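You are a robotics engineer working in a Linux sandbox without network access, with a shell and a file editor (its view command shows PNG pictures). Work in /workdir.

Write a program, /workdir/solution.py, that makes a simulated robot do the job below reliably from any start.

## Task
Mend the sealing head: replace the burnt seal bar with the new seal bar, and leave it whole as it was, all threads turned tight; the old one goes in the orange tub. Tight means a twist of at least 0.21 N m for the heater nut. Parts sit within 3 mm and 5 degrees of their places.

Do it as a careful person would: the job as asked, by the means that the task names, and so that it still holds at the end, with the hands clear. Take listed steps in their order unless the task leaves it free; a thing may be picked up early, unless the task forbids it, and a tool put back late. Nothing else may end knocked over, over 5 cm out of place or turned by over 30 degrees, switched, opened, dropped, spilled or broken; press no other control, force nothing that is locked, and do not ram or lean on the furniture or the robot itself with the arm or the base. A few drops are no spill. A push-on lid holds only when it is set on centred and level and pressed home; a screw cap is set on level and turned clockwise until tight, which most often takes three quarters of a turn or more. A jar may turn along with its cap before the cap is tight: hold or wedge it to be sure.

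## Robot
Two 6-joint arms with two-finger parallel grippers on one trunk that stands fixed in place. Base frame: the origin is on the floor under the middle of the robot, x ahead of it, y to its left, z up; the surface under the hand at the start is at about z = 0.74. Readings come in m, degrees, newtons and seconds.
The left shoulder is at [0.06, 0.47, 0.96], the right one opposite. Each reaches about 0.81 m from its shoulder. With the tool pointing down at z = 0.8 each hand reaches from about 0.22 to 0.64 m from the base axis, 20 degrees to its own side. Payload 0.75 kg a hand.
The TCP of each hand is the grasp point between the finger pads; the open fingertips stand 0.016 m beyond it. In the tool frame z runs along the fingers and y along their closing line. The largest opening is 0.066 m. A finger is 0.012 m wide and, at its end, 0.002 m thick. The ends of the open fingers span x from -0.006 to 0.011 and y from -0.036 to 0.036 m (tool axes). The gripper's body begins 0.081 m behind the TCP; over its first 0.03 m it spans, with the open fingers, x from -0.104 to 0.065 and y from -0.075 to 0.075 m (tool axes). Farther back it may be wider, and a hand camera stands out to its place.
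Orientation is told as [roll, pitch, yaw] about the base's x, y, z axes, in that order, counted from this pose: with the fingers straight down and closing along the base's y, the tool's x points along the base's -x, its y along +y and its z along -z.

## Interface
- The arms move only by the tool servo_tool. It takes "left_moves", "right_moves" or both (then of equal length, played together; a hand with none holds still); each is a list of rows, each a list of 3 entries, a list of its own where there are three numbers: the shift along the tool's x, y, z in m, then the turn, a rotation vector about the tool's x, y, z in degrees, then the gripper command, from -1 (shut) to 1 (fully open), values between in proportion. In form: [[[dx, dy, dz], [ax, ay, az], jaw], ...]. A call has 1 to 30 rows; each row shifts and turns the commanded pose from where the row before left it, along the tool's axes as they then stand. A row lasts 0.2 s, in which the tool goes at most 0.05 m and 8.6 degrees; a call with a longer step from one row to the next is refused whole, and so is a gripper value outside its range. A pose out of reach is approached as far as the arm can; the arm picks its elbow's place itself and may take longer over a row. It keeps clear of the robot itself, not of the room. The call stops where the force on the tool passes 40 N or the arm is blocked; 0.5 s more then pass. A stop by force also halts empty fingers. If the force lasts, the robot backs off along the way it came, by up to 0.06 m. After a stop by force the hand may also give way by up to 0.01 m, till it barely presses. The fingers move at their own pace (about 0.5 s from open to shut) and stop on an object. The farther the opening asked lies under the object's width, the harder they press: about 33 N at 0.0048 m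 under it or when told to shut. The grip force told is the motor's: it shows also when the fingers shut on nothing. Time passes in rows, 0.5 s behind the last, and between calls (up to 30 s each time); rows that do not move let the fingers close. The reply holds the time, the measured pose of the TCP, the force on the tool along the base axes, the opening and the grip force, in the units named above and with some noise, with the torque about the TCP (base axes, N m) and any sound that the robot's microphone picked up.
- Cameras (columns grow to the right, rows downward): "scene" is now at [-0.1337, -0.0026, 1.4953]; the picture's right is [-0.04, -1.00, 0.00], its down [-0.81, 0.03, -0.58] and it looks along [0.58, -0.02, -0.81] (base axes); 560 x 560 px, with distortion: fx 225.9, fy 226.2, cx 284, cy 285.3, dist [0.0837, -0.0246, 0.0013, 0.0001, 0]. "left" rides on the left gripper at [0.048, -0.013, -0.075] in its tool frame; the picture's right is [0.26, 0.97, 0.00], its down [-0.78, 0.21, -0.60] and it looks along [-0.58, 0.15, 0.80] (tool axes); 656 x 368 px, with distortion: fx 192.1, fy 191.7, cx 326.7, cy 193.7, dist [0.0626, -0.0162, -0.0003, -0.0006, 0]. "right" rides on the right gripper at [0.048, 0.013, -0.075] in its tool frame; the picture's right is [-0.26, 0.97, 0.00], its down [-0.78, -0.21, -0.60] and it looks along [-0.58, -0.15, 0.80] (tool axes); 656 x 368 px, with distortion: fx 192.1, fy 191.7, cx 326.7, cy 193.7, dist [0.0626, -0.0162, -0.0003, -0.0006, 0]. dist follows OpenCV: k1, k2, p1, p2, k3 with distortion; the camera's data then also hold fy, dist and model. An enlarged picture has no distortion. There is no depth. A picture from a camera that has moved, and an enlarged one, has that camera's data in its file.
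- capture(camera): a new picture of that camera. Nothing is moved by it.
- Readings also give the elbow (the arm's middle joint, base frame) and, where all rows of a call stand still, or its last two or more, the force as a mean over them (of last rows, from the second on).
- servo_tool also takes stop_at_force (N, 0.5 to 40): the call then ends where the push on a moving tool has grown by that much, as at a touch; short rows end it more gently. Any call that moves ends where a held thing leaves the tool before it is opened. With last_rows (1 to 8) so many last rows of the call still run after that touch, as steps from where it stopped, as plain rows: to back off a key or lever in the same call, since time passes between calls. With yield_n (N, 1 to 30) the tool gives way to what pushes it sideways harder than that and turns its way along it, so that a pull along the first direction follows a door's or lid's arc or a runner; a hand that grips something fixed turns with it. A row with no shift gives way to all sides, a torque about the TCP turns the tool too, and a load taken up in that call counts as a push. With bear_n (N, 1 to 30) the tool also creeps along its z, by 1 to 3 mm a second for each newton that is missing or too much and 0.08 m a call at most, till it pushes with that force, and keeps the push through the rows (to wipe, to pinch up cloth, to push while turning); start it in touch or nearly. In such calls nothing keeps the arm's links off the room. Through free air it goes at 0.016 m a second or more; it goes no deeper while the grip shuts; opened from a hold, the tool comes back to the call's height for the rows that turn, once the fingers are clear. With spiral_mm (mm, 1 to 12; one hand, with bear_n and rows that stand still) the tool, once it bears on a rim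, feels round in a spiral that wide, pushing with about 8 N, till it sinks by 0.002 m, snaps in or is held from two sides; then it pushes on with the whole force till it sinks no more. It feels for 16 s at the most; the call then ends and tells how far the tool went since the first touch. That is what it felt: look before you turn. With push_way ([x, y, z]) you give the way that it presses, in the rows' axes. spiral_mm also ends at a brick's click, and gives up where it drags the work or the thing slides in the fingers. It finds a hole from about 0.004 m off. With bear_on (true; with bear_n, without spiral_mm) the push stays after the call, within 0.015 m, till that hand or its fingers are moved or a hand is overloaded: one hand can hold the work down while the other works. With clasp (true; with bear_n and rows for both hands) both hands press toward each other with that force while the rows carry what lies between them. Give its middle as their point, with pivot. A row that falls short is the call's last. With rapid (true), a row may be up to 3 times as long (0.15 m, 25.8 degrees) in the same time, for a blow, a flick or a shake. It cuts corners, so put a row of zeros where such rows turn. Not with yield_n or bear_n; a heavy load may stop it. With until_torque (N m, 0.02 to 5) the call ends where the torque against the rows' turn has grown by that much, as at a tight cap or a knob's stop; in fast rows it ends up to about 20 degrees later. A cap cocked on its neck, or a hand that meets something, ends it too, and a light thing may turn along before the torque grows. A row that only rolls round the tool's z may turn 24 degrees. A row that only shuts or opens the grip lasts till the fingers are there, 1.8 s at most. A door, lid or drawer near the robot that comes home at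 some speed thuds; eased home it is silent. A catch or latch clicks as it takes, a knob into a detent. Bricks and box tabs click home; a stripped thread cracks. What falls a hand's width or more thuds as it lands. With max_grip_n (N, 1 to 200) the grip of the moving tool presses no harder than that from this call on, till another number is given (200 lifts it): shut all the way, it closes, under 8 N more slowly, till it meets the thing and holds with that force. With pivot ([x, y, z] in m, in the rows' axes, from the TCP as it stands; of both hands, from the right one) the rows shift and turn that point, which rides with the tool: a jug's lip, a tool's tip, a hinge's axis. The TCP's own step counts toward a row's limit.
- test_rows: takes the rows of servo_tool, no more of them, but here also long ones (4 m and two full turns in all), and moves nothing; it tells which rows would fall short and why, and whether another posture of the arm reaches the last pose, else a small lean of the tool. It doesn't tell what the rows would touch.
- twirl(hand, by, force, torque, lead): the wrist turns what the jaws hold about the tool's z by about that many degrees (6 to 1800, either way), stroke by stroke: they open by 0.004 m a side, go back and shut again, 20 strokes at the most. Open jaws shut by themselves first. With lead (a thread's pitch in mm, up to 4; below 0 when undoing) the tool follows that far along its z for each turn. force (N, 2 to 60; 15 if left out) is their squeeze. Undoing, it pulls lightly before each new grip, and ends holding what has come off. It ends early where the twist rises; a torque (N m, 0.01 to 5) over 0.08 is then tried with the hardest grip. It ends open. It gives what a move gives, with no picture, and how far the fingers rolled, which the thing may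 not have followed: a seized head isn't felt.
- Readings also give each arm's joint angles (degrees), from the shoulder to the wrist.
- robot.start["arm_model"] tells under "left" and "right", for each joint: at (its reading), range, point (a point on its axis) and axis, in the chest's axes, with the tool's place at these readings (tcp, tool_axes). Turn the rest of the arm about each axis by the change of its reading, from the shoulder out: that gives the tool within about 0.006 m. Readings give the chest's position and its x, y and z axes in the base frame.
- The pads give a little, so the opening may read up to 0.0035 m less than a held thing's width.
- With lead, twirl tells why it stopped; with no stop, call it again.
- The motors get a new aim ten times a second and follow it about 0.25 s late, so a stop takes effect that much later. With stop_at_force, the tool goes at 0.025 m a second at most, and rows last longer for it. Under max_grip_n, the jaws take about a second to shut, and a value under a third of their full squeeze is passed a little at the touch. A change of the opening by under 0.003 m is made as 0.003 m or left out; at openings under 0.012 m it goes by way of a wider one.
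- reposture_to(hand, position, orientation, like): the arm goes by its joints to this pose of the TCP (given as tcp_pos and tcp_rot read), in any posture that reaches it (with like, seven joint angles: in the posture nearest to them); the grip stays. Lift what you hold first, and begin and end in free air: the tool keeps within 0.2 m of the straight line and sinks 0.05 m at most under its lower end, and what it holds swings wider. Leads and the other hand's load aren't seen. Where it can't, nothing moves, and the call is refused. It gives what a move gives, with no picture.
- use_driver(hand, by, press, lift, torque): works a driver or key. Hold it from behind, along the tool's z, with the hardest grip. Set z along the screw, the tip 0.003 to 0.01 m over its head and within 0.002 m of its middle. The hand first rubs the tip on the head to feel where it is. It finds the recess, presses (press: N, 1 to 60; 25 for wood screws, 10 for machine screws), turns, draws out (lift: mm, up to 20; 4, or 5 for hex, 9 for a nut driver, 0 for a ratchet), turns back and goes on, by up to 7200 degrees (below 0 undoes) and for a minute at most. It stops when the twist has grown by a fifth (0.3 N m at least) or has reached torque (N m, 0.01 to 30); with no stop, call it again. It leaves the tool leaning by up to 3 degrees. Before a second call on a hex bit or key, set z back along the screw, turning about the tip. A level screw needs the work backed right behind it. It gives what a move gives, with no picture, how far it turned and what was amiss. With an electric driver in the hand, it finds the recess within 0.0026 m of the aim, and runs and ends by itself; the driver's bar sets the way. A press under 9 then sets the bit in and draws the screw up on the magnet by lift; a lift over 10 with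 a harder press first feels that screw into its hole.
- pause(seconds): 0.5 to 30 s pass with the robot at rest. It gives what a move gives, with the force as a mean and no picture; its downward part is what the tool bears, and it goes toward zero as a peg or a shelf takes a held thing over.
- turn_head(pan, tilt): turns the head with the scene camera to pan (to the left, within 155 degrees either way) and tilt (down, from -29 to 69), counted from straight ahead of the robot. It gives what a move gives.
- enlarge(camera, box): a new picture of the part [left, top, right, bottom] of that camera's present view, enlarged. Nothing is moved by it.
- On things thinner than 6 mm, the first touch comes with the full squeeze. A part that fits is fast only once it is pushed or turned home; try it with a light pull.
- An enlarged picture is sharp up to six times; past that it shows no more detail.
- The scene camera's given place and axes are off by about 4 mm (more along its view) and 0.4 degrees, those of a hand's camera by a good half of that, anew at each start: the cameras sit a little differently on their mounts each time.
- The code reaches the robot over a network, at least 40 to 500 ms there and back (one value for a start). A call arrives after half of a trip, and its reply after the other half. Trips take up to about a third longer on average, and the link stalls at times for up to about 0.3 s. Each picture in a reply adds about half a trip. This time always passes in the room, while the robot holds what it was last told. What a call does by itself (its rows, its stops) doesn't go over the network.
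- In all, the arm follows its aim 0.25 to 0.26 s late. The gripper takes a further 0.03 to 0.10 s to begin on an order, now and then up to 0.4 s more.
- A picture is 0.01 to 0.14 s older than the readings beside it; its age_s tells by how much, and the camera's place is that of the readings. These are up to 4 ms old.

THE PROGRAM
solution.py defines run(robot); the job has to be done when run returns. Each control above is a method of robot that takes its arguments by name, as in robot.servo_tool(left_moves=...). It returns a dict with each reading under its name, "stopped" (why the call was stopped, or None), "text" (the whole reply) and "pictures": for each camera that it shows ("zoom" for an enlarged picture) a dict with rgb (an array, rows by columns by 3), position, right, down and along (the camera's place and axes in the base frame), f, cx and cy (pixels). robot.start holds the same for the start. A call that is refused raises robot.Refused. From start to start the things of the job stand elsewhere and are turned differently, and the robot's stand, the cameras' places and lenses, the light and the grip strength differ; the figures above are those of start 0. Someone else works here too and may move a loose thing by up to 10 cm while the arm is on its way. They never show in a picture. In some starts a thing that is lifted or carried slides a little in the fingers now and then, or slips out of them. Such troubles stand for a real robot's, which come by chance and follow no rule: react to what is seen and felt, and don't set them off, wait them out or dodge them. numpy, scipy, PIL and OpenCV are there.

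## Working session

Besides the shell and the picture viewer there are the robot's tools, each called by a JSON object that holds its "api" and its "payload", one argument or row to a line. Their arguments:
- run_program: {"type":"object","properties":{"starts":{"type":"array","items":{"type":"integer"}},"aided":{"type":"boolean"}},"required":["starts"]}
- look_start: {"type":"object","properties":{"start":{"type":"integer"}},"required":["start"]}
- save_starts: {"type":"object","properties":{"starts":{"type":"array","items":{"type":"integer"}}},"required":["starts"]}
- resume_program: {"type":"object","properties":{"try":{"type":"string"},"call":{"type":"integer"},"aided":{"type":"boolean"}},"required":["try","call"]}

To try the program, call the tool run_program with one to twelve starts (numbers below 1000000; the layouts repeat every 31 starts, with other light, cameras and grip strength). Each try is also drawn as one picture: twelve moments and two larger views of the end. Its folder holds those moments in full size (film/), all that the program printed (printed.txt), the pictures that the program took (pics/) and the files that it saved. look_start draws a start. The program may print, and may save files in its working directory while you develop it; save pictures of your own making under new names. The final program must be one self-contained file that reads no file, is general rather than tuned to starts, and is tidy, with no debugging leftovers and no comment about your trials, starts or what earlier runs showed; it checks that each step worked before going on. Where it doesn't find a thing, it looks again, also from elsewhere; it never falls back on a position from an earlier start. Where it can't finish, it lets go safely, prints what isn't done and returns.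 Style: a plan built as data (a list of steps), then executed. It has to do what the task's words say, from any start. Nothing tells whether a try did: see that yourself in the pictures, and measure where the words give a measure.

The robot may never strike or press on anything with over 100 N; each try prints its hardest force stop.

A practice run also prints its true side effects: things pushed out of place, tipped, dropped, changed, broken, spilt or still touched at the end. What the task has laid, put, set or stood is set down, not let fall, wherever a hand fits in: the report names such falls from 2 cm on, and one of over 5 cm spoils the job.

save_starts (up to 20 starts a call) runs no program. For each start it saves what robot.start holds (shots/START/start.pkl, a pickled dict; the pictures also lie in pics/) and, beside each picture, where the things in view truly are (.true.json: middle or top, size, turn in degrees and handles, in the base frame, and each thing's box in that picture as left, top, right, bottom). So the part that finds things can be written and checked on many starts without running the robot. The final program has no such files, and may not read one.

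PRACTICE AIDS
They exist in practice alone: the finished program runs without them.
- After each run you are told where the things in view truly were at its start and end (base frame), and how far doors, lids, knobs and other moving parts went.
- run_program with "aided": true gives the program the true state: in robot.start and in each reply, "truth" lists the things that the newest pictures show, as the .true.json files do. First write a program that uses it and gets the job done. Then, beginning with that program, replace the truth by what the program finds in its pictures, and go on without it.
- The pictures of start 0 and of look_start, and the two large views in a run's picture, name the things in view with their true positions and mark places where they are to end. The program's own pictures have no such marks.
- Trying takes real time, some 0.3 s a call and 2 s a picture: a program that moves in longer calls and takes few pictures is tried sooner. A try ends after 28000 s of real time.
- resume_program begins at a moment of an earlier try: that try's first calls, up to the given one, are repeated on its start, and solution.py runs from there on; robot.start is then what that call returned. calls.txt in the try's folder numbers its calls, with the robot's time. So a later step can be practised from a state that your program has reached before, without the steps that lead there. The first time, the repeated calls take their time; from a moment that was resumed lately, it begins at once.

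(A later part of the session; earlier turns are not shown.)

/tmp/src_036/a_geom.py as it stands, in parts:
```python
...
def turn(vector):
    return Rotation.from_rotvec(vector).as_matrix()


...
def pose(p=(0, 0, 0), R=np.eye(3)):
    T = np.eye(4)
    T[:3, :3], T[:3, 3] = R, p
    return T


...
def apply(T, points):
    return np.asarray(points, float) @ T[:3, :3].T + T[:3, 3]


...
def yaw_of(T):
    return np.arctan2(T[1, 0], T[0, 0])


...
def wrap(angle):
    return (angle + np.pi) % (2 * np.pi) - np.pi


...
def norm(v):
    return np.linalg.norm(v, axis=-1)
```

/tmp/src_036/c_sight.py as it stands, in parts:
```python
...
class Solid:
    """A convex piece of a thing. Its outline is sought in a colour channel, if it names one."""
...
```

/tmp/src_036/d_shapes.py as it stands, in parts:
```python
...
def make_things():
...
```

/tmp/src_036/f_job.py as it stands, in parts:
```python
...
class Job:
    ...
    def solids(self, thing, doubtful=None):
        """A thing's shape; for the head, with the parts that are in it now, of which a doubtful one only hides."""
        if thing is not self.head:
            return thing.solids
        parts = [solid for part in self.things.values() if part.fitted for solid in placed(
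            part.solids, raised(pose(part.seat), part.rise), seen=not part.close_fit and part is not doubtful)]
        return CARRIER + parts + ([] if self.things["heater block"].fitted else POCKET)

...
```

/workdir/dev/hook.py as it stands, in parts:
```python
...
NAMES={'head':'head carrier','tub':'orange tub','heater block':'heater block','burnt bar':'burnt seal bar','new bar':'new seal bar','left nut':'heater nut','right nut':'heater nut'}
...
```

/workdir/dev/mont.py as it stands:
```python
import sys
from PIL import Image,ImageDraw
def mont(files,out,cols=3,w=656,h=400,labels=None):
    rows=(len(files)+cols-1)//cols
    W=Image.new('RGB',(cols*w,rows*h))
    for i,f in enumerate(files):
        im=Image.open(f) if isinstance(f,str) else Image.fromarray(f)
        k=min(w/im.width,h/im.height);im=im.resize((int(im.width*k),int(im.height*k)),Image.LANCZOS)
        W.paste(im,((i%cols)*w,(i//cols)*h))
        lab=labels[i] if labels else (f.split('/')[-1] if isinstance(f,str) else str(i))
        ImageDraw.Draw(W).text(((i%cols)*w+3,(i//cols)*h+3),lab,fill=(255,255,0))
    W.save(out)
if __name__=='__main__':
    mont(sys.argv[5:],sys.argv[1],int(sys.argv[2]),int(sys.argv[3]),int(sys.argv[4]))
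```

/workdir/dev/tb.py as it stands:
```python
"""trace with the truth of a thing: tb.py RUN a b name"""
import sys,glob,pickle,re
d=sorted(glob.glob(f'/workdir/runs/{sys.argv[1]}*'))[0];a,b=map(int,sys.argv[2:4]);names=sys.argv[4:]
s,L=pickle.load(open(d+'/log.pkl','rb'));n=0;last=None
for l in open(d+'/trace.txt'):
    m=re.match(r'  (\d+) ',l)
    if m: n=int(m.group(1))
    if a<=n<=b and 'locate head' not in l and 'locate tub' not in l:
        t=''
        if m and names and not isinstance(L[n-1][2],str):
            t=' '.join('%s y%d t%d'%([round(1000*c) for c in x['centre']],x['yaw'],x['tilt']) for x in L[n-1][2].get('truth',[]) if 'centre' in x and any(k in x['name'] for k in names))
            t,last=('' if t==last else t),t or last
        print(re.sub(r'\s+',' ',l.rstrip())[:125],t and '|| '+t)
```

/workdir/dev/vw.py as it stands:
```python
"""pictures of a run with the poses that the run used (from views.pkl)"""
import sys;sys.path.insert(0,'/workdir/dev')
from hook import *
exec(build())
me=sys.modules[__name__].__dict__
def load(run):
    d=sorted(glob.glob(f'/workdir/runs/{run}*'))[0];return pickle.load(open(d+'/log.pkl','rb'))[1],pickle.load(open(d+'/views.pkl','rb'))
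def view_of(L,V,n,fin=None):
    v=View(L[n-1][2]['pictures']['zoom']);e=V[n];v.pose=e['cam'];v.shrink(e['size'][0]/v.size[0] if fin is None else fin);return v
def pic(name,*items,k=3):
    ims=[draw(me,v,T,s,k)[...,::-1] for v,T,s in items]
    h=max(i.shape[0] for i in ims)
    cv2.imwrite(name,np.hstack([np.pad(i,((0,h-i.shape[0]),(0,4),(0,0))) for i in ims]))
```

```bash
cd /workdir; python3 dev/tb.py 036_start10 561 665 nut carrier | cut -c1-230
```

```text
 561 seat heater block rise 0.0 0.69 [-0.1 -0.7 -1.6] [-0.5 0.5 0.2] || [343, -1, 778] y-91 t0 [353, 198, 749] y-29 t0 [407, -192, 749] y-110 t0
set the right nut on its stud 
 [step 12 call 561 t 778.4] 
 562 l mv [277. 437. 946.] e [-2.6 -2.6 -3.7 -0.2 -0.4 -0.1] F [ 5. -1. 0.] w 0.0661 
 565 locate right nut [0.99, 0.7, 0.39] [ 404. -192. 741.] 
 566 r mv [ 404. -193. 846.] e [ 0.8 -0.7 0.5 0.3 -0.3 -0.3] F [-6. -6. 1.] w 0.0484 
 567 see right nut 0.81 [-3.4 -2.3 -0.7] [0.2 0.4 2.7] 
 568 r mv [ 406. -188. 789.] e [ 1.5 0.4 -0.9 -0.1 0.2 -0.3] F [-1. -1. 2.] w 0.0484 
 569 see right nut 0.83 [ 0.1 0. -0.3] [ 0.3 -0.3 -0.8] 
 570 r mv [ 408. -186. 782.] e [ 3. 2.5 1.8 0.3 -0.3 0.3] F [2. 1. 3.] w 0.0484 
 571 r st [ 405. -188. 780.] e [ 0. 0.1 -0.2 -0.4 0.5 -0.1] F [-2. -1. 2.] w 0.0484 
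 572 r mv [ 407. -185. 761.] e [ 2. 3.4 1.2 0.2 -0.3 -0.2] F [0. 1. 4.] w 0.0484 
 577 r st [ 404. -189. 759.] e [-0.4 -0.4 -1. -0.5 0.6 0.1] F [1. 1. 2.] w 0.0484 
 579 r mv [ 406. -190. 802.] e [ 1. -0.1 -1.5 0.2 -0. 0.1] F [-1. -1. -5.] w 0.028 || [343, -1, 778] y-91 t0 [353, 198, 749] y-29 t0 [407, -191, 793] y-110 t1
 580 load 0.87 [-0. 1. -0.4] [-0. -0.9 0. ] 
 held [-0.9 1. 18.6] tilt 0.9 
 581 r mv [ 406. -191. 852.] e [-0.1 -0.7 -1.6 -0.1 -0.1 -0.4] F [-1. -1. -6.] w 0.028 || [343, -1, 778] y-91 t0 [353, 198, 749] y-29 t0 [407, -192, 843] y-111 t0
 582 r mv [369. -72. 854.] e [ 1. -0.3 2.2 0.1 -0.1 0. ] F [-6. -9. -2.] w 0.028 || [343, -1, 778] y-91 t0 [353, 198, 749] y-29 t0 [372, -73, 845] y-1 t0
 583 see head 0.71 [ 0.5 -10.8 0.2] [-0. 0. -1.5] 
 584 r mv [338. -52. 842.] e [-1.3 -0.8 -0.1 0.1 0.1 0. ] F [1. 3. 2.] w 0.028 || [343, -1, 778] y-91 t0 [353, 198, 749] y-29 t0 [341, -53, 834] y-3 t0
 585 load 0.72 [-0.5 -1.1 0.4] [ 0. -0. 0.] || [343, -1, 778] y-91 t0 [353, 198, 749] y-29 t0 [341, -53, 833] y-3 t0
 held [-1.4 -0.1 19. ] tilt 1.0 
 586 see head 0.54 [ 0.2 -0.7 0.5] [ 0.4 -0.3 -2. ] 
 587 r st [335. -51. 839.] e [ 0.5 0. -1.2 -0.1 -0. 0.1] F [2. 3. 2.] w 0.028 || [343, -1, 778] y-91 t0 [353, 198, 749] y-29 t0 [340, -53, 831] y-4 t1
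 588 r mv! [335. -50. 833.] e [ 0.1 1.1 4.9 0.2 -0.3 0. ] F [ 1. 2. 12.] w 0.028 || [343, -1, 778] y-91 t0 [353, 198, 749] y-29 t0 [339, -53, 825] y-5 t2
 590 load 0.76 [-0.7 0.3 0.3] [-0. 1.2 0. ] || [343, -1, 778] y-91 t0 [353, 198, 749] y-29 t0 [338, -53, 825] y-5 t3
 held [-1.7 0.2 19.3] tilt 0.2 
 591 see head 0.61 [ 0.1 0.3 -0.5] [ 0.1 0.1 -0.1] 
 592 r mv [334. -51. 844.] e [ 0.5 0.3 3.1 0.2 -0.1 0.1] F [ 1. 3. -4.] w 0.028 || [343, -1, 778] y-91 t0 [353, 198, 749] y-29 t0 [339, -52, 836] y-5 t3
 593 r mv [336. -53. 845.] e [ 1.1 -0.8 1.6 -0. -0.1 -0.3] F [-4. -6. 1.] w 0.028 || [343, -1, 778] y-91 t0 [353, 198, 749] y-29 t0 [341, -54, 836] y-5 t2
 594 load 0.72 [ 0.1 -0.7 -0.2] [-0. 0.6 0. ] 
 held [-1.5 -0.4 19.1] tilt 0.8 
 595 see head 0.64 [-0.5 -0.6 0. ] [-0.2 0. -0.1] 
 598 r st [335. -52. 840.] e [-0.4 0.1 -0.2 0.3 -0.4 -0.1] F [-5. -8. -1.] w 0.028 || [343, -1, 778] y-91 t0 [353, 198, 749] y-29 t0 [339, -54, 831] y-5 t1
 599 r mv! [337. -50. 834.] e [ 2. 2.3 5.7 0.6 -0.4 -0.1] F [-7. -9. 4.] w 0.028 || [343, -1, 778] y-91 t0 [353, 198, 749] y-29 t0 [341, -51, 825] y-5 t1
 601 load 0.77 [-0.1 0.3 -0.3] [-0. 0.3 0. ] 
 held [-1.5 -0.2 18.8] tilt 1.1 
 602 see head 0.65 [0.1 0.2 0.3] [ 0. 0.1 -0. ] 
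 603 r mv [336. -49. 842.] e [-0.1 0.2 1.3 -0.1 0.1 0. ] F [ 2. 3. -4.] w 0.028 || [343, -1, 778] y-91 t0 [353, 198, 749] y-29 t0 [341, -51, 834] y-5 t1
 604 r mv [336. -53. 842.] e [ 0.7 -0.5 -0.5 -0. 0.1 -0.1] F [ 6. 10. -4.] w 0.028 || [343, -1, 778] y-91 t0 [353, 198, 749] y-29 t0 [340, -54, 834] y-5 t1
 605 load 0.68 [ 0.4 0. -0.1] [-0. 0.2 0. ] 
 held [-1. -0.1 18.7] tilt 1.3 
 606 see head 0.50 [-0.2 0.1 -0.3] [ 0. -0.1 0.1] 
 612 r st [334. -53. 839.] e [-1.3 -1.5 -0.9 -0.3 0.5 -0.1] F [ -7. -10. -0.] w 0.028 || [343, -1, 778] y-91 t0 [353, 198, 749] y-29 t0 [339, -55, 830] y-5 t1
 613 r mv! [336. -51. 834.] e [0.4 0.8 5.9 0.4 0. 0.2] F [-1. -0. 13.] w 0.0283 || [343, -1, 778] y-91 t0 [353, 198, 749] y-29 t0 [340, -53, 825] y-5 t1
 615 load 0.70 [-0.3 -0.1 0.1] [-0. 0.8 0. ] || [343, -1, 778] y-91 t0 [353, 198, 749] y-29 t0 [341, -53, 825] y-5 t2
 held [-1.1 -0.3 18.9] tilt 2.0 
 616 see head 0.56 [-0.2 0.2 0.3] [-0. 0.1 -0.7] 
 617 r mv [336. -51. 841.] e [-0. 0.3 0.3 0. 0. 0. ] F [ 2. 4. -4.] w 0.0283 || [343, -1, 778] y-91 t0 [353, 198, 749] y-29 t0 [341, -52, 833] y-5 t1
 618 r mv [335. -52. 842.] e [ 0.6 0.4 -1.1 -0.1 -0.3 0.1] F [ 6. 9. -4.] w 0.0283 || [343, -1, 778] y-91 t0 [353, 198, 749] y-29 t0 [339, -53, 833] y-6 t1
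 619 load 0.65 [-0.3 0.5 -0.1] [-0. 0.1 0. ] 
 held [-1.4 0.3 18.8] tilt 2.1 
 620 see head 0.50 [ 0.4 -0.3 0.1] [-0.2 0. 0.2] 
 623 r st [335. -51. 839.] e [ 0.3 0.1 -0.6 0.8 -0.1 0. ] F [ 6. 7. -4.] w 0.0283 || [343, -1, 778] y-91 t0 [353, 198, 749] y-29 t0 [339, -53, 831] y-6 t1
 624 r mv! [336. -48. 834.] e [ 1.1 3.3 5.8 0.9 -0.3 0.1] F [ -7. -10. 8.] w 0.0283 || [343, -1, 778] y-91 t0 [353, 198, 749] y-29 t0 [340, -50, 825] y-6 t1
 626 load 0.74 [ 0. -0.5 -0. ] [-0. 0.3 0. ] || [343, -1, 778] y-91 t0 [353, 198, 749] y-29 t0 [340, -49, 825] y-6 t1
 held [-1.3 -0.3 18.8] tilt 2.4 
 627 see head 0.52 [ 0. -0.1 0.4] [-0.1 -0. 0.2] 
 628 r mv [336. -47. 840.] e [-0.1 0.5 -0.8 0.2 -0. 0. ] F [-0. -0. -5.] w 0.0283 || [343, -1, 778] y-91 t0 [353, 198, 749] y-29 t0 [340, -48, 832] y-6 t1
 629 r mv [335. -54. 841.] e [-0.5 -2. -1.9 -0.1 0.1 0. ] F [ 2. 3. -5.] w 0.0283 || [343, -1, 778] y-91 t0 [353, 198, 749] y-29 t0 [339, -56, 833] y-6 t0
 630 load 0.57 [0.1 0.9 0.2] [-0. -0.1 0. ] || [343, -1, 778] y-91 t0 [353, 198, 749] y-29 t0 [338, -56, 833] y-6 t0
 held [-1.3 0.7 18.9] tilt 2.3 
 631 see head 0.49 [-0.6 0.2 -0.7] [-0.2 -0. -0.3] 
 633 r st [336. -50. 838.] e [-0.3 -0.1 -1.5 -0.6 0.3 0.2] F [-6. -9. -1.] w 0.0283 || [343, -1, 778] y-91 t0 [353, 198, 749] y-29 t0 [340, -52, 830] y-6 t1
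 634 r mv! [338. -48. 833.] e [ 1.5 2.2 5.5 0. -0.2 -0.4] F [ 2. 3. 18.] w 0.0283 || [343, -1, 778] y-91 t0 [353, 198, 749] y-29 t0 [341, -50, 825] y-7 t1
 636 load 0.71 [-0.1 -0.8 -0.2] [-0. 0.1 0. ] 
 held [-1.3 -0.1 18.8] tilt 2.3 
 637 see head 0.52 [ 0.4 -0.2 0.6] [ 0. -0. 0.2] || [343, -1, 778] y-91 t0 [353, 198, 749] y-29 t0 [342, -50, 825] y-7 t1
 638 r mv [339. -48. 839.] e [ 0.7 0. -1.4 -0.2 -0.1 0.1] F [-2. -2. -5.] w 0.0283 || [343, -1, 778] y-91 t0 [353, 198, 749] y-29 t0 [342, -50, 832] y-7 t1
 639 r mv [336. -51. 844.] e [ 0.7 0.7 1.3 0.1 -0.3 -0.1] F [ 7. 10. -3.] w 0.0283 || [343, -1, 778] y-91 t0 [353, 198, 749] y-29 t0 [340, -53, 836] y-6 t1
 640 load 0.68 [0.2 0.3 0.3] [-0. 0.2 0. ] 
 held [-1.1 0.2 19. ] tilt 2.6 
 641 see head 0.47 [-0.2 -0.1 -0.3] [-0.2 -0.1 0.4] 
 647 r st [336. -51. 840.] e [ 0.1 1. 0.3 -0.2 0.1 0. ] F [-3. -5. 1.] w 0.0283 || [343, -1, 778] y-91 t0 [353, 198, 749] y-29 t0 [339, -53, 833] y-6 t1
 648 r mv! [335. -50. 831.] e [-0.7 2.2 3.2 0.3 -0.1 0.1] F [ 2. 3. 14.] w 0.0283 || [343, -1, 778] y-91 t0 [353, 198, 749] y-29 t0 [338, -52, 824] y-7 t10
 649 r mv! [335. -50. 831.] e [-1.4 1.5 7.9 0.4 -0.2 0.1] F [-6. -4. 14.] w 0.0283 || [343, -1, 778] y-91 t0 [353, 198, 749] y-29 t0 [338, -51, 824] y-7 t12
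 651 load 0.65 [-2.1 -0.8 -1.3] [-0. 2.4 0. ] || [343, -1, 778] y-91 t0 [353, 198, 749] y-29 t0 [338, -51, 824] y-7 t13
 held [ 0.7 -0.6 17.9] tilt 15.0 
 652 see head 0.53 [-0.1 0.1 -0.7] [-0. 0. -0.] || [343, -1, 778] y-91 t0 [353, 198, 749] y-29 t0 [338, -51, 824] y-7 t14
 653 r mv [335. -50. 839.] e [-0.1 -0.3 -1.3 -0.2 0.1 0. ] F [ 0. 0. -6.] w 0.0283 || [343, -1, 778] y-91 t0 [353, 198, 749] y-29 t0 [338, -51, 831] y-7 t13
 trouble: the right nut does not go in 
 654 r mv [334. -50. 851.] e [-0.8 -0.7 -1.4 -0.1 0.1 0. ] F [-1. -0. -6.] w 0.0283 || [343, -1, 778] y-91 t0 [353, 198, 749] y-29 t0 [337, -52, 844] y-7 t13
 655 r mv [ 360. -203. 850.] e [ 1.7 1.3 -1. 0.3 -0.1 0.3] F [ 6. 7. -2.] w 0.0283 || [343, -1, 778] y-91 t0 [353, 198, 749] y-29 t0 [364, -203, 842] y-113 t1
 656 load 0.76 [ 1.1 1.6 -0.7] [-0. 0.4 0. ] || [343, -1, 778] y-91 t0 [353, 198, 749] y-29 t0 [364, -204, 842] y-113 t1
 held [ 1.9 1. 17.1] tilt 15.4 
 657 r mv! [ 364. -202. 758.] e [ 3.2 2.8 4.6 0.3 -0.5 0.1] F [-11. -8. 17.] w 0.0283 || [343, -1, 778] y-91 t0 [353, 198, 749] y-29 t0 [367, -202, 750] y-113 t1
 660 r mv [ 358. -205. 791.] e [ 0.6 1.6 -0.2 -0. 0. -0.2] F [ 6. 5. -5.] w 0.0381 || [343, -1, 778] y-91 t0 [353, 198, 749] y-29 t0 [368, -200, 749] y-113 t0
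 661 see right nut 0.84 [-1.6 -1.4 -0.7] [-0.5 0.9 -3.1] 
 662 r mv [ 339. -219. 868.] e [-1.5 0.5 0.9 0.4 -0.1 0.1] F [ 6. 4. -3.] w 0.0381 
 663 r mv [ 280. -439. 948.] e [-0.4 1.1 -2. -0.4 -0.3 -0. ] F [ 1. 1. -6.] w 0.0381 
```

```bash
cd /workdir/runs/036_start10; python3 ../../dev/mont.py /tmp/m.png 2 700 520 v583.jpg v586.jpg v585.jpg v620.jpg
```

```text
(no output)
```

View /tmp/m.png

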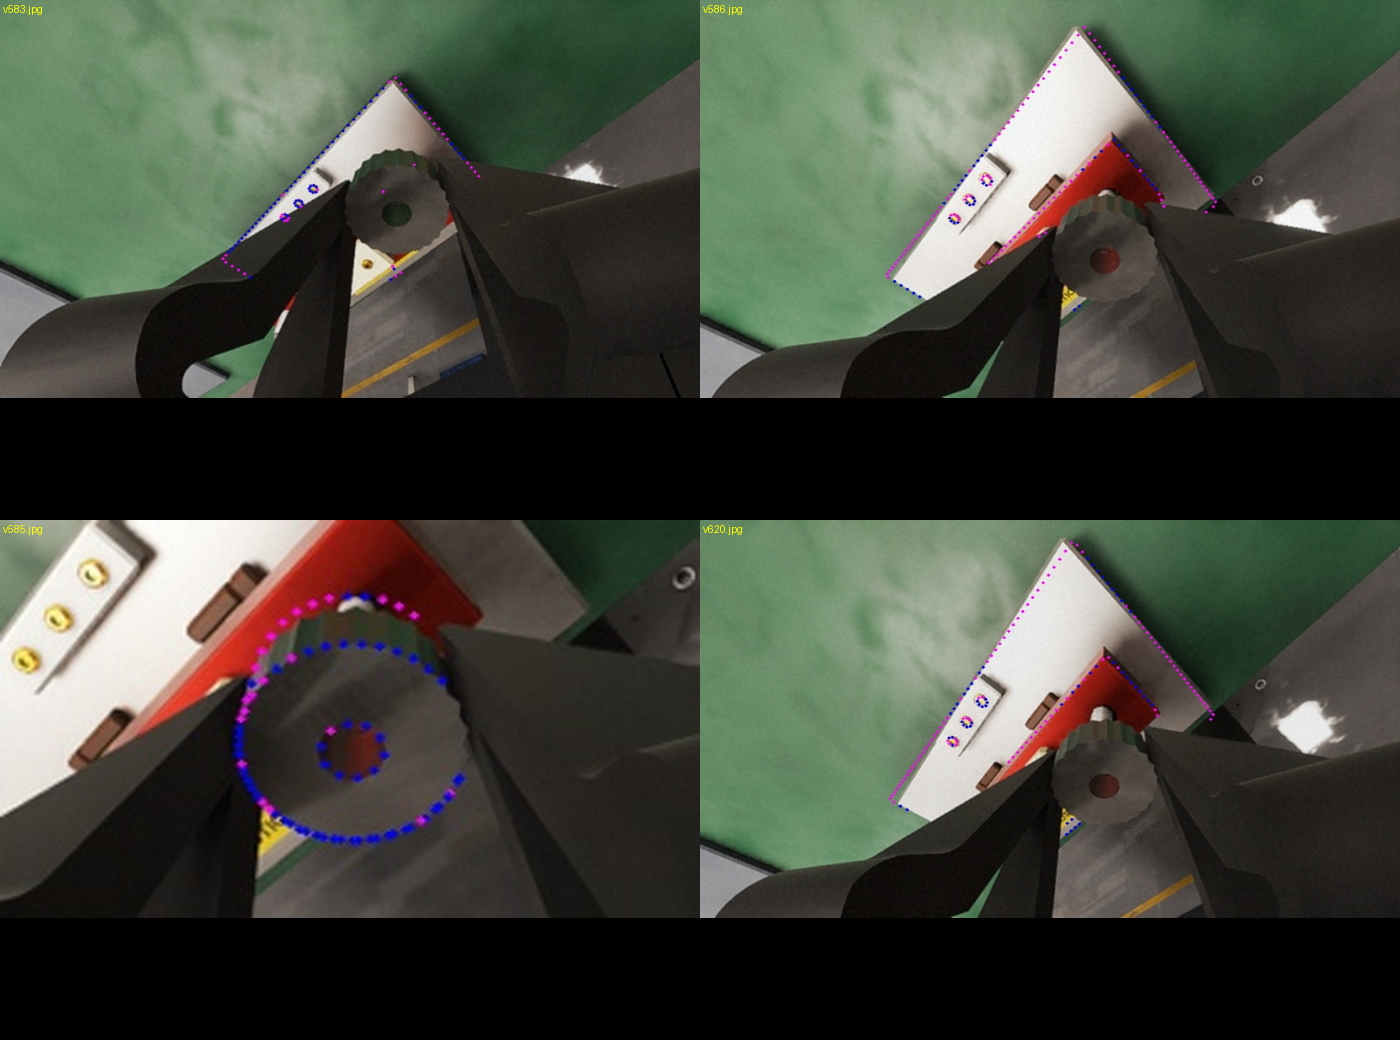

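```bash
cd /workdir; cat dev/jr.py; python3 dev/jr.py 036_start10 right 566 600 nut | cut -c1-220
```

```text
"""readings call by call: jr.py RUN side a b"""
import sys,glob,pickle,numpy as np
np.set_printoptions(precision=1,suppress=True,linewidth=200)
d=sorted(glob.glob(f'/workdir/runs/{sys.argv[1]}*'))[0];h=sys.argv[2];a,b=map(int,sys.argv[3:5])
S,L=pickle.load(open(d+'/log.pkl','rb'))
for i in range(a-1,b):
    n,kw,r=L[i]
    if isinstance(r,str): print(i+1,n,r);continue
    t=[([round(1000*c) for c in x['centre']],x['tilt']) for x in r.get('truth',[]) if 'centre' in x and any(k in x['name'] for k in sys.argv[5:])]
    if h+'_tcp_pos' in r: print(i+1,n[:5],len(kw.get(h+'_moves',[])),r['time_s'],np.array(r[h+'_tcp_pos'])*1000,np.array(r[h+'_joint angles'])[[0,1,3,4,5,6]],'F',np.array(r[h+'_contact_force']).round(),r[h+'_grip_width'],t)
    else: print(i+1,n[:5],t)
566 servo 11 790.8 [ 406.8 -192.4  846.3] [39.3 26.  95.8 -1.5 57.2  2.2] F [-6. -6.  1.] 0.0484 [([353, 198, 749], 0), ([407, -192, 749], 0)]
567 enlar [([353, 198, 749], 0), ([407, -192, 749], 0)]
568 servo 3 792.5 [ 408.5 -187.   789.2] [39.6 33.2 95.9 -1.5 50.4 -0.2] F [-1. -1.  2.] 0.0484 [([353, 198, 749], 0), ([407, -192, 749], 0)]
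569 enlar [([353, 198, 749], 0), ([407, -192, 749], 0)]
570 servo 2 794.0 [ 409.8 -184.8  782.7] [39.7 34.1 95.9 -1.6 48.8  0.1] F [2. 1. 3.] 0.0484 [([353, 198, 749], 0), ([407, -192, 749], 0)]
571 servo 1 794.9 [ 406.9 -187.3  780.6] [39.7 34.3 96.  -1.6 49.6  0.5] F [-2. -1.  2.] 0.0484 [([353, 198, 749], 0), ([407, -192, 749], 0)]
572 servo 4 796.5 [ 408.7 -183.7  761.1] [39.9 36.8 96.  -1.7 46.2  0.9] F [0. 1. 4.] 0.0484 [([353, 198, 749], 0), ([407, -192, 749], 0)]
573 servo 1 797.4 [ 408.2 -184.8  759.9] [39.8 36.9 96.1 -1.6 46.1  0.5] F [0. 1. 1.] 0.0482 [([353, 198, 749], 0), ([407, -192, 749], 0)]
574 servo 1 798.4 [ 406.2 -189.5  758.5] [39.5 36.9 96.4 -1.6 46.9  0.2] F [-1. -1.  2.] 0.0484 [([353, 198, 749], 0), ([407, -192, 749], 0)]
575 servo 1 799.3 [ 411.3 -183.1  763. ] [39.8 37.  95.  -1.6 47.2  0.4] F [-6. -5.  2.] 0.0484 [([353, 198, 749], 0), ([407, -192, 749], 0)]
576 servo 1 800.2 [ 409.9 -183.2  762.4] [39.9 37.  95.2 -1.8 47.2  0.7] F [3. 1. 2.] 0.0484 [([353, 198, 749], 0), ([407, -192, 749], 0)]
577 servo 1 801.2 [ 406.4 -187.6  758.8] [39.8 37.  96.1 -1.7 46.9  0.5] F [1. 1. 2.] 0.0484 [([353, 198, 749], 0), ([407, -192, 749], 0)]
578 servo 1 802.9 [ 407.  -188.5  758.6] [39.5 37.1 96.1 -1.4 46.9  0.2] F [2. 4. 6.] 0.028 [([353, 198, 749], 0), ([407, -191, 749], 0)]
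579 servo 11 805.8 [ 408.2 -188.9  802.6] [39.4 31.8 95.4 -1.3 52.9 -0.1] F [-1. -1. -5.] 0.028 [([353, 198, 749], 0), ([407, -191, 793], 1)]
580 enlar [([353, 198, 749], 0), ([407, -191, 793], 1)]
581 servo 11 809.1 [ 408.3 -189.9  852.1] [39.4 26.5 93.4 -1.5 60.1  0.4] F [-1. -1. -6.] 0.028 [([353, 198, 749], 0), ([407, -192, 843], 0)]
582 servo 15 813.0 [371.  -70.1 854.5] [ 53.1  36.1  76.1  -2.7  66.8 -95. ] F [-6. -9. -2.] 0.028 [([353, 198, 749], 0), ([372, -73, 845], 0)]
583 enlar [([353, 198, 749], 0), ([372, -73, 845], 0)]
584 servo 5 815.2 [339.7 -50.2 842.9] [ 57.2  36.8  77.2  -2.4  65.2 -89.6] F [1. 3. 2.] 0.028 [([353, 198, 749], 0), ([341, -53, 834], 0)]
585 enlar [([353, 198, 749], 0), ([341, -53, 833], 0)]
586 enlar [([353, 198, 749], 0), ([341, -53, 833], 0)]
587 servo 1 817.3 [338.1 -50.1 840.1] [ 57.6  37.   77.5  -3.3  64.8 -86.9] F [2. 3. 2.] 0.028 [([353, 198, 749], 0), ([340, -53, 831], 1)]
588 servo 4 818.8 [337.7 -49.  834.2] [ 57.8  37.3  78.1  -3.5  63.6 -86.6] F [ 1.  2. 12.] 0.028 [([353, 198, 749], 0), ([339, -53, 825], 2)]
589 servo 1 819.7 [337.  -49.3 834.3] [ 57.8  37.3  78.1  -3.4  63.8 -86.6] F [-2. -2. -3.] 0.028 [([353, 198, 749], 0), ([339, -53, 825], 3)]
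590 enlar [([353, 198, 749], 0), ([338, -53, 825], 3)]
591 enlar [([353, 198, 749], 0), ([338, -53, 825], 3)]
592 servo 3 821.9 [337.5 -49.1 845.2] [ 57.8  36.4  77.5  -3.4  65.  -86.6] F [ 1.  3. -4.] 0.028 [([353, 198, 749], 0), ([339, -52, 836], 3)]
593 servo 2 823.0 [339.6 -51.4 845.5] [ 57.   36.4  77.5  -2.   65.2 -87.5] F [-4. -6.  1.] 0.028 [([353, 198, 749], 0), ([341, -54, 836], 2)]
594 enlar [([353, 198, 749], 0), ([341, -54, 836], 2)]
595 enlar [([353, 198, 749], 0), ([341, -54, 836], 2)]
596 servo 1 824.8 [337.5 -51.4 839.4] [ 57.   36.4  78.6  -1.4  63.7 -88.2] F [2. 3. 1.] 0.028 [([353, 198, 749], 0), ([339, -54, 830], 1)]
597 servo 1 825.7 [336.8 -51.7 838.6] [ 57.   36.4  78.7  -1.3  63.7 -88.1] F [-3. -7. -0.] 0.028 [([353, 198, 749], 0), ([338, -55, 830], 1)]
598 servo 1 826.7 [337.3 -50.6 840.4] [ 57.   36.5  78.3  -1.3  64.  -88.1] F [-5. -8. -1.] 0.028 [([353, 198, 749], 0), ([339, -54, 831], 1)]
599 servo 5 828.4 [339.6 -48.4 834.3] [ 56.8  37.4  77.8  -1.1  63.3 -88.2] F [-7. -9.  4.] 0.028 [([353, 198, 749], 0), ([341, -51, 825], 1)]
600 servo 1 829.4 [339.6 -48.  834.4] [ 56.8  37.5  77.8  -1.   63.3 -88.3] F [-1. -3. -2.] 0.028 [([353, 198, 749], 0), ([341, -51, 825], 1)]
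```

```bash
cd /workdir/dev; cat > ins.py <<'E'
"""errors of part-vs-head estimates in insertions"""
from vw import *
cv2.setNumThreads(1)
th=make_things()
def kabsch(A,B):
    a,b=A.mean(0),B.mean(0);U,S,Vt=np.linalg.svd((B-b).T@(A-a));R=U@np.diag([1,1,np.linalg.det(U@Vt)])@Vt;return pose(b-R@a,R)
def part_of(e):
    P=e['solids'][0][0]
    for k in('new bar','heater block','left nut'):
        Q=th[k].solids[0].points
        if Q.shape==P.shape:
            M=kabsch(Q,P)
            if np.abs(apply(M,Q)-P).max()<1e-4: return k,e['R']@M
out={}
for run in sys.argv[1:]:
    L,V=load(run);N=sorted(V)
    for n in N:
        if V[n]['tag']=='see head' and n-1 in V and V[n-1]['tag']=='load':
            k,P=part_of(V[n-1]);e=V[n]
            tr=[t for t in L[n-1][2].get('truth',[])+L[n-2][2].get('truth',[]) if 'centre' in t]
            h=[t for t in tr if t['name']=='head carrier'][0]
            b=[t for t in tr if t['name']==NAMES[k]]
            if not b: continue
            b=min(b,key=lambda t:norm(np.array(t['centre'])-P[:3,3]))
            true=turn([0,0,-h['yaw']*DEG])@(np.array(b['centre'])-h['centre'])+[0,0,.038]
            hz={'new bar':.01,'heater block':.013,'left nut':.009}[k]
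            def err(H):
                d=apply(inv(H)@P,[0,0,hz]);ey=wrap(2*(yaw_of(inv(H)@P)-(b['yaw']-h['yaw'])*DEG))/2/DEG*(k!='left nut')
                return min((np.r_[(d*[s,s,1]-true)*1000,ey] for s in(1,-1)),key=lambda x:norm(x[:2])) if k=='left nut' else np.r_[(d*[F,F,1]-true)*1000,ey]
            F=1
            v=view_of(L,V,n);S=[Solid(*s) for s in e['solids']]
            first=V[max(m for m in N if m<n-1)]['tag']=='see head' and V[max(m for m in N if m<max(m for m in N if m<n-1))]['tag']!='load' or max(m for m in N if m<n-1)-1 not in V
            if not first: continue
            res=[err(e['T']),err(e['R'])]
            for sl in([.001]*3+[.5*DEG]*3,[.0005]*3+[.3*DEG]*3):
                res.append(err(fit(v,e['T'],S,sl,(6,3,3))[0]))
            print(run[:3],run[9:],n,k[:6],'%.2f'%e['sc'],*[r.round(1) for r in res])
            out.setdefault(k,[]).append(res)
for k,r in out.items(): print(k,len(r),'\n',np.sqrt((np.array(r)**2).mean(0)).round(2))
E
ls ../runs | grep -E "^0(2[7-9]|3[06])" | tr '\n' ' '; python3 ins.py $(ls ../runs | grep -E "^0(29|30|36)") 2>&1 | tail -70
```

```text
027_start0 028_start1 028_start17 028_start2 028_start28 029_start1 029_start11 029_start12 029_start16 029_start19 029_start22 029_start25 029_start26 029_start27 029_start29 029_start30 029_start6 030_start1 030_start10 030_start16 030_start2 030_start27 030_start28 030_start29 030_start3 036_start10 036_start2 036_start28 036_start3 Traceback (most recent call last):
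  File "/workdir/dev/ins.py", line 19, in <module>
    k,P=part_of(V[n-1]);e=V[n]
    ^^^
TypeError: cannot unpack non-iterable NoneType object
```

```bash
cd /workdir/dev; sed -i 's/max()<1e-4/max()<2e-3/; s/k,P=part_of(V\[n-1\]);e=V\[n\]/kp=part_of(V[n-1]);e=V[n]\n            if not kp: continue\n            k,P=kp/' ins.py; python3 ins.py $(ls ../runs | grep -E "^0(29|30|36)") 2>&1 | tail -75
```

```text
030 1 324 new ba 0.78 [ 0.6  0.8 -1.6 -0.6] [ 0.7  0.3 -1.9 -0.5] [ 0.7  0.3 -1.8 -0.5] [ 0.7  0.3 -1.7 -0.5]
030 1 359 heater 0.73 [-0.6  0.7 -0.6  0.1] [-0.7 -0.1 -1.8  0.3] [-0.5  0.4 -0.5  0.1] [-0.6  0.5 -0.6  0.1]
030 1 397 left n 0.71 [ 0.3 -1.1 -0.9 -0. ] [-0.1 -1.4 -0.9 -0. ] [ 0.1 -1.4 -0.9 -0. ] [ 0.2 -1.4 -0.9 -0. ]
030 10 305 new ba 0.72 [ 0.1  1.  -1.8  0.2] [ 0.6  0.7 -2.4  0.2] [ 0.6  0.7 -2.3  0.2] [ 0.5  0.8 -2.   0.3]
030 10 392 heater 0.78 [-0.3  0.3 -0.6  0.2] [-0.6  0.6 -0.4  0.4] [-0.4  0.4 -0.6  0.2] [-0.4  0.4 -0.6  0.2]
030 10 427 left n 0.55 [ 1.5  1.5  0.1 -0. ] [ 1.4  2.1  1.  -0. ] [ 1.4  1.7  0.3 -0. ] [ 1.4  1.6  0.2 -0. ]
030 10 532 left n 0.74 [-0.6 -1.8  0.6  0. ] [-0.6 -1.3 -0.3  0. ] [-0.5 -1.7  0.5  0. ] [-0.6 -1.7  0.6  0. ]
030 16 294 new ba 0.77 [ 0.9 -1.1 -0.8  0.4] [ 1.2 -0.9 -1.2  0.2] [ 1.1 -0.9 -1.   0.3] [ 1.1 -0.9 -0.9  0.3]
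030 16 351 heater 0.77 [ 0.7 -0.2 -0.5  0.2] [ 0.5 -0.7 -1.6  0.2] [ 0.6 -0.3 -0.5  0.2] [ 0.6 -0.3 -0.5  0.1]
030 16 389 left n 0.73 [ 2.3  2.  -1.9  0. ] [ 2.2  1.5 -2.3  0. ] [ 2.3  1.5 -1.9  0. ] [ 2.3  1.5 -1.9  0. ]
030 16 513 left n 0.54 [-1.6  0.8 -0.9 -0. ] [-1.2  1.4 -0.9 -0. ] [-1.3  0.7 -0.8 -0. ] [-1.4  0.8 -0.8 -0. ]
030 2 288 new ba 0.79 [ 0.4  0.6 -1.8 -0.1] [ 0.7  0.7 -2.6  0. ] [ 0.7  0.7 -2.3  0. ] [ 0.7  0.6 -2.  -0. ]
030 2 324 heater 0.55 [ 0.6  0.8 -0.8 -1.1] [ 0.6  0.9 -1.2 -1.4] [ 0.7  0.9 -0.8 -1.1] [ 0.7  0.9 -0.8 -1.1]
030 2 362 left n 0.70 [-1.2 -2.3 -1.   0. ] [-1.1 -2.5 -1.3  0. ] [-1.  -2.1 -1.   0. ] [-1.  -2.3 -1.   0. ]
030 2 472 left n 0.82 [-0.8 -3.4  0.6  0. ] [-0.4 -2.5  1.   0. ] [-0.3 -2.9  0.5  0. ] [-0.7 -3.1  0.5  0. ]
030 2 562 left n 0.69 [-5.3 -1.1  0.9 -0. ] [-1.5 -0.9 -0.1 -0. ] [-5.3 -1.3  0.9 -0. ] [-5.3 -1.3  0.9 -0. ]
030 28 350 new ba 0.75 [ 1.4  0.9 -0.5  0.8] [ 0.6 -0.3 -0.5  1. ] [ 1.   0.2 -0.4  0.9] [ 1.2  0.9 -0.5  0.8]
030 28 391 heater 0.78 [-0.3  0.4 -0.2  0.4] [-0.3  1.2  0.2  0.4] [-0.3  0.7 -0.1  0.4] [-0.3  0.6 -0.2  0.5]
030 28 427 left n 0.71 [ 1.2 -0.3 -0.3  0. ] [ 1.  -0.2  0.5  0. ] [ 1.2  0.1 -0.3  0. ] [ 1.2 -0.  -0.3  0. ]
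030 28 521 left n 0.74 [-0.3  0.9  1.1 -0. ] [-0.3  1.2  0.9 -0. ] [-0.3  1.1  1.1 -0. ] [-0.3  1.   1.1 -0. ]
030 3 305 new ba 0.75 [ 1.4  0.1 -1.3 -1. ] [ 1.4 -0.3 -2.3 -1. ] [ 1.4 -0.2 -1.9 -0.9] [ 1.4 -0.2 -1.5 -1. ]
030 3 338 heater 0.61 [-0.3 -0.8 -1.5  0.1] [-0.3 -1.3 -2.  -0.3] [-0.5 -0.6 -1.5  0. ] [-0.3 -0.7 -1.5  0.1]
030 3 374 left n 0.54 [ 0.8 -1.5 -0.9 -0. ] [ 0.3 -1.7 -1.4 -0. ] [ 0.5 -1.4 -0.7 -0. ] [ 0.6 -1.5 -0.8 -0. ]
036 10 313 new ba 0.80 [-1.2  0.9  1.  -0.7] [-0.3  0.4  0.1 -0.7] [-0.3  0.5  0.7 -0.6] [-1.1  0.7  1.  -0.7]
036 10 491 new ba 0.64 [-1.5  0.9  0.7 -0.3] [-0.4 -0.1  0.5 -0. ] [-1.1  0.1  0.9 -0.3] [-1.5  0.8  0.7 -0.3]
036 10 539 heater 0.75 [-0.9 -0.7  0.4 -0.2] [-0.2 -0.4 -1.5  0.2] [-0.9  0.1  0.3 -0.2] [-0.9 -0.6  0.4 -0.2]
036 10 586 left n 0.54 [ 1.7 -0.1 -0.5 -0. ] [ 1.9  3.1 -1.3 -0. ] [ 1.9 -0.1 -0.6 -0. ] [ 1.9 -0.1 -0.6 -0. ]
036 10 682 left n 0.65 [ 1.2 -0.1  0.1 -0. ] [ 1.1  1.  -0.2 -0. ] [ 0.9 -0.   0.1 -0. ] [ 1.  -0.   0.1 -0. ]
036 10 782 left n 0.64 [-0.4  2.1  0.1 -0. ] [-1.4  1.   0.7 -0. ] [-0.7  2.5  0.  -0. ] [-0.4  2.1  0.1 -0. ]
036 2 306 new ba 0.74 [ 0.8  0.   3.2 -0.2] [ 0.6  0.4 -0.3 -0.3] [ 0.7  0.5  2.8 -0.1] [ 0.8  0.2  3.  -0.3]
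036 2 510 new ba 0.78 [ 0.8 -0.5  0.5  0.3] [ 0.5 -0.1  0.4  0.1] [ 0.6 -0.1  0.1  0.1] [ 0.8 -0.4  0.3  0.3]
036 2 545 heater 0.67 [-0.1  0.8  0.6 -0. ] [ 2.6 -0.2  0.7  0.7] [ 0.   0.8  0.7 -0. ] [-0.1  0.8  0.6 -0. ]
036 28 335 new ba 0.80 [-0.4  0.3  2.   0.2] [-0.3  0.1  0.8  0.2] [-0.3  0.   1.3  0.3] [-0.3 -0.1  1.8  0.3]
036 28 372 heater 0.80 [-0.4  0.7 -0.4 -0.1] [-0.1  0.1 -0.2 -0.1] [-0.1  0.1 -0.3 -0.1] [-0.4  0.5 -0.3 -0.1]
036 28 411 left n 0.58 [ 0.7  0.7  0.8 -0. ] [ 0.9  0.5  0.6 -0. ] [ 0.8  0.7  0.8 -0. ] [ 0.7  0.7  0.9 -0. ]
036 28 502 left n 0.69 [-0.8  1.2  1.6 -0. ] [-0.2  1.   0.5 -0. ] [-0.2  0.8  1.4 -0. ] [-0.8  1.   1.5 -0. ]
036 28 1109 new ba 0.75 [ 0.7  1.   0.7 -0.1] [ 1.1 -0.   0.2  0.1] [ 1.1  0.3  0.4 -0.2] [ 1.   0.3  0.5 -0.2]
036 28 1145 heater 0.77 [-1.7  1.  -0.6 -0. ] [-0.4 -0.2 -1.1  0.2] [-1.6  0.2 -0.4  0. ] [-1.7  1.  -0.6 -0. ]
036 28 1186 left n 0.67 [ 3.6  0.3 -0.9  0. ] [ 2.2 -0.5  1.2  0. ] [ 3.6 -0.4 -0.9  0. ] [ 3.6  0.2 -0.9  0. ]
036 28 1285 left n 0.68 [ 1.1 -0.4 -1.6 -0. ] [ 0.1 -0.3 -0.7 -0. ] [ 1.2 -0.7 -1.3 -0. ] [ 1.1 -0.6 -1.4 -0. ]
036 3 301 new ba 0.72 [-0.7 -1.1  2.1  0.3] [-0.5 -0.3  0.7  0.3] [-0.3 -0.7  1.8  0.3] [-0.6 -1.2  2.1  0.4]
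036 3 512 new ba 0.80 [-1.7 -0.7 -0.3  0.7] [-0.6  0.4  0.8  0.9] [-1.5 -0.3 -0.4  0.7] [-1.8 -0.6 -0.3  0.7]
036 3 554 heater 0.59 [ 1.4  0.8 -0.9  0.6] [-1.  -0.7 -1.5  0.9] [ 1.4  0.3 -0.8  0.6] [ 1.4  0.6 -0.9  0.6]
036 3 609 left n 0.70 [-0.1  2.   0.4  0. ] [-1.6  1.1  0.4  0. ] [-0.5  1.1  0.3  0. ] [-0.3  1.7  0.4  0. ]
036 3 708 left n 0.61 [-0.1 -1.1  1.3 -0. ] [-2.1 -0.8  0.1 -0. ] [-0.9 -0.5  0.9 -0. ] [-0.2 -0.7  1.2 -0. ]
new bar 14 
 [[1.01 0.79 1.51 0.49]
 [0.75 0.42 1.35 0.54]
 [0.89 0.47 1.53 0.48]
 [1.05 0.65 1.54 0.49]]
heater block 11 
 [[0.84 0.69 0.72 0.43]
 [0.92 0.71 1.26 0.61]
 [0.8  0.51 0.69 0.42]
 [0.84 0.65 0.72 0.43]]
left nut 20 
 [[1.77 1.49 0.96 0.  ]
 [1.28 1.5  0.96 0.  ]
 [1.74 1.37 0.88 0.  ]
 [1.75 1.41 0.93 0.  ]]
```

```bash
cd /workdir; cat dev/x_wig.py; grep -h "^WIG\|^ WIG\|WIG" runs/036_*/trace.txt | cut -c1-170 | head -70
```

```text
_put=put_on
def exp(job,part):
    if getattr(job,'xdone',0): return _put(job,part)
    job.xdone=1
    arm=fetch(job,part);tap=job.robot;twist=way_in(job,arm)
    def tool(h,a=(0,0)): return job.seat(part)@twist@pose((*a,h))@inv(arm.held)
    def rel(): M=inv(job.seat(part)@twist)@arm.carried();return np.r_[M[:3,3]*1000,rotvec(M)/DEG].round(1)
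    def true():
        b=tap.truth['new seal bar'][0];h=tap.truth['head carrier'][0]
        return (turn([0,0,-yaw_of(job.seat(part)@twist)])@(np.array(b['centre'])-h['centre'])*1000+[0,0,6]).round(1),b['tilt'],h['centre'][:2]
    def look(): check_load(arm);job.look_at_load(arm);job.look_at_head(arm,NARROW)
    carry_over(job,arm,vantage(arm,tool(0))@arm.held);job.look_at_head(arm,WIDE)
    k=0
    for a in [(0,1.5),(1.8,0),(0,-1.5),(-1.8,0)]:
      for par in [(10,10),(6,6),(5,12),(14,9)]:
        arm.move(tool(.015),.01);look()
        if not sits_square(arm): return _put(job,part)
        arm.settle(tool(.012,np.array(a)*.001),.0005);o=[rel()[:3]]
        arm.move(tool(0,np.array(a)*.001),.003,free=False);o+=[rel()[:3]]
        if o[-1][2]<4.5: arm.wiggle(*par);o+=['wig',rel()[:3]]
        arm.relax();look()
        print('X',par,a,*o,'seen',rel(),*true())
        arm.move(raised(arm.pose(),.013),.004)
    _put(job,part)
PLAN[9]=('exp',exp,'new bar')
```

```bash
cd /workdir; grep -h "^X" runs/036_*/trace.txt | sed 's/  */ /g' | cut -c1-190 | grep "(5, 12)\|(6, 6)\|(10, 10)"
```

```text
X (10, 10) (0, 1.5) [-0.8 1.7 8.7] [1.8 2.2 4.4] wig [-0.4 1.1 -1.1] seen [ 0.1 0.7 1.6 -0.1 0.5 -0.1] [0. 0. 1.] 0 [0.343, -0.001]
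X (6, 6) (0, 1.5) [ 0.4 1.2 11.6] [1.6 1.9 3.7] wig [1. 2.1 3. ] seen [1.3 2. 3.7 0.4 0.2 0.2] [1. 2. 3.] 1 [0.343, -0.001]
X (5, 12) (0, 1.5) [ 0.3 1.4 12.8] [1.9 2.1 3.9] wig [0.2 0.7 0.5] seen [ 0.2 0.4 0.7 -0.2 0.4 0. ] [ 0. 0. -0.] 0 [0.343, -0.001]
X (10, 10) (1.8, 0) [ 2.6 0.7 12.4] [1. 1.2 3.2] wig [-1.5 0.4 -0.8] seen [-2. 0.3 3.1 -0.2 0. 0. ] [-1. -0. 1.] 0 [0.343, -0.001]
X (6, 6) (1.8, 0) [ 1.6 0.3 11.6] [3.6 1.5 6.1] seen [ 4.2 1.5 6.3 0.5 -0.6 0.1] [4. 1.1 6. ] 1 [0.343, -0.001]
X (5, 12) (1.8, 0) [ 1.5 -0. 12.1] [2. 1.1 3.8] wig [-0. 0.3 0.3] seen [-0.2 0.4 0.8 -0.4 0.5 0.1] [ 0. 0. -0.] 0 [0.343, -0.001]
X (10, 10) (0, -1.5) [-0. -1.1 11.3] [-1. -1. 3.] wig [-1.4 0.7 -0.9] seen [-0.9 0.4 0.5 0.3 0. 0.1] [-1. -0. -0.] 0 [0.343, -0.001]
X (6, 6) (0, -1.5) [-0.2 -1.9 13.4] [ 0.4 -0.6 3.5] wig [-1.4 0.3 0. ] seen [-0.8 0. 0.3 0.4 -0.1 -0.1] [-1. -0. -0.] 0 [0.343, -0.001]
X (5, 12) (0, -1.5) [-0.3 -1. 11.9] [ 0.2 -0.8 3. ] wig [-1.1 0.4 -0.6] seen [ 0.9 0.6 0.4 -0.3 -1.9 0.2] [0. 0. 2.] 0 [0.343, -0.001]
X (10, 10) (0, 1.5) [ 0.5 1.4 11.2] [0.5 0.3 2.4] wig [ 0.3 -0.5 -0.6] seen [ 1.4 -0.4 1. -0.2 -0.9 0.2] [ 0. 0. -0.] 1 [0.319, -0.009]
X (6, 6) (0, 1.5) [-0.4 1.4 12. ] [ 0.1 -0.4 0.2] wig [ 0.5 -0.3 -0.4] seen [ 1.6 -0.3 1.3 -0.4 -1.2 0.3] [ 0. 0. -0.] 1 [0.319, -0.009]
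X (5, 12) (0, 1.5) [ 0.4 1.2 10.5] [1. 1. 1.6] wig [ 0.6 -0.3 -0.2] seen [ 1.7 -0.5 1.2 -0.3 -1.3 0.3] [ 0. 0. -0.] 1 [0.319, -0.009]
X (10, 10) (1.8, 0) [ 1.9 0.2 11.7] [ 1.9 -0.8 2.9] wig [ 2. -0.6 1.5] seen [ 2.6 -0.4 1.6 -0.2 -2.7 -0.1] [ 2.2 -0.1 2. ] 2 [0.319, -0.009]
X (6, 6) (1.8, 0) [ 1.2 -0.8 13.3] [ 1.7 -0.3 2.4] wig [ 1.2 -0.3 1.1] seen [ 2.3 -0.4 1.2 0. -2.6 -0.1] [ 2.2 -0.1 2. ] 2 [0.319, -0.009]
X (5, 12) (1.8, 0) [ 2.1 0.3 11.4] [1.6 0.7 2.5] wig [ 0.7 -0.7 -0.4] seen [ 0.9 -0.3 0.2 -0.1 -0.2 0. ] [ 1.3 -0.5 -0. ] 1 [0.319, -0.009]
X (10, 10) (0, -1.5) [-0. -1.8 10.9] [ 0.5 -1. 2.1] wig [ 0. -1.3 0.2] seen [ 1.5 -0.4 1.2 0.1 -2.7 -0. ] [ 0.4 -0.9 1. ] 2 [0.318, -0.009]
X (6, 6) (0, -1.5) [ 1. -1.4 9.2] [ 0. -2.2 2.4] wig [-0.7 -1.6 1.9] seen [ 0. -1. 2.4 -0.1 0.3 -0. ] [-0.1 -2.2 3. ] 1 [0.318, -0.009]
X (5, 12) (0, -1.5) [ 2. -3.6 9.3] [-0.9 -1.1 2.2] wig [ 0.1 -0.9 -0.9] seen [ 0.6 -0.2 0.1 -0. 0. -0.1] [ 0.4 -0.9 -0. ] 2 [0.318, -0.009]
X (10, 10) (-1.8, 0) [-2. -0.5 11. ] [-2.4 1.7 2.8] wig [-0.9 0.5 -1.7] seen [ 0.5 0.7 0.1 -0.3 1.9 0.1] [ 0. 0. -0.] 1 [0.318, -0.009]
X (6, 6) (-1.8, 0) [-1.3 0. 10.7] [-2.5 0.7 1.9] wig [-0.6 0.2 -1. ] seen [ 1. 0.1 1.1 -0.5 0.1 -0. ] [ 0.4 -0.9 1. ] 2 [0.318, -0.009]
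X (5, 12) (-1.8, 0) [-1.6 -0.5 11. ] [-2.2 -0.7 2.9] wig [-0.5 -0.5 -0.7] seen [ 1.2 -0.2 0.9 -0.1 -1. -0. ] [ 0.4 -0.9 -0. ] 1 [0.318, -0.009]
X (10, 10) (0, 1.5) [ 0.9 1.8 12.3] [-1.3 -1.4 3.5] wig [ 0.5 -0.6 -0.9] seen [ 0.3 -0.3 1.3 0.2 0.4 0.2] [-0.8 -0.6 2. ] 0 [0.332, 0.008]
X (6, 6) (0, 1.5) [-0.1 2.1 12.4] [1.5 0.5 2.6] wig [ 0.9 -0.4 -0.3] seen [ 1.5 -0.5 1. -0.1 -0.8 0. ] [ 0. 0. -0.] 0 [0.332, 0.008]
X (5, 12) (0, 1.5) [ 0.4 3. 12.6] [ 0.3 -0.1 0.2] wig [ 1. -0.5 -0.5] seen [ 1.7 -0.7 1.3 -0.3 -1.3 0.2] [ 0. 0. -0.] 0 [0.332, 0.008]
X (10, 10) (1.8, 0) [ 0.7 -0.3 11. ] [ 1.6 -0.7 2.1] wig [ 0.6 -0.8 -0.7] seen [ 1.1 -0.7 0.3 -0.1 -0.2 0.2] [ 0. 0. -0.] 0 [0.332, 0.008]
X (6, 6) (1.8, 0) [ 3.1 -1. 11.3] [1.8 0.2 3.2] wig [ 1.7 -0.8 1.8] seen [ 2.6 -0.4 1.8 0.3 -3.1 0.2] [ 1.4 -0.1 2. ] 3 [0.332, 0.008]
X (5, 12) (1.8, 0) [ 0.3 0.6 10.8] [1.5 0.1 2.3] wig [ 0.4 -0.3 -0.2] seen [ 1.6 -0.4 1.3 0.1 -1.7 0.1] [ 0. 0. -0.] 1 [0.332, 0.008]
X (10, 10) (0, -1.5) [ 0.2 -1.6 10.9] [ 0.1 -2.5 5.3] seen [-0.5 -3. 6.5 -0.3 0.8 0.4] [-1. -3.5 7. ] 1 [0.332, 0.008]
X (6, 6) (0, -1.5) [-0.5 -1.5 11.3] [-0.7 -0.7 1.8] wig [-0.1 -0.1 -1.3] seen [-0.5 0.3 0.8 0. 0.7 0.2] [-1.4 0.1 1. ] 0 [0.332, 0.008]
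X (5, 12) (0, -1.5) [-0.1 -1.3 13.1] [ 1.3 -0.5 2.2] wig [ 0.7 -0.8 -0.5] seen [ 0.5 -0.6 0.3 -0.1 0.4 -0. ] [-0.8 -0.6 -0. ] 0 [0.332, 0.008]
X (10, 10) (-1.8, 0) [-1.6 0.4 10.8] [-2.3 0. 2.6] wig [-0.9 0.2 0.2] seen [-2.9 -0.3 4.1 -0.4 3.9 -0. ] [-3.6 -0.4 5. ] 3 [0.332, 0.008]
```

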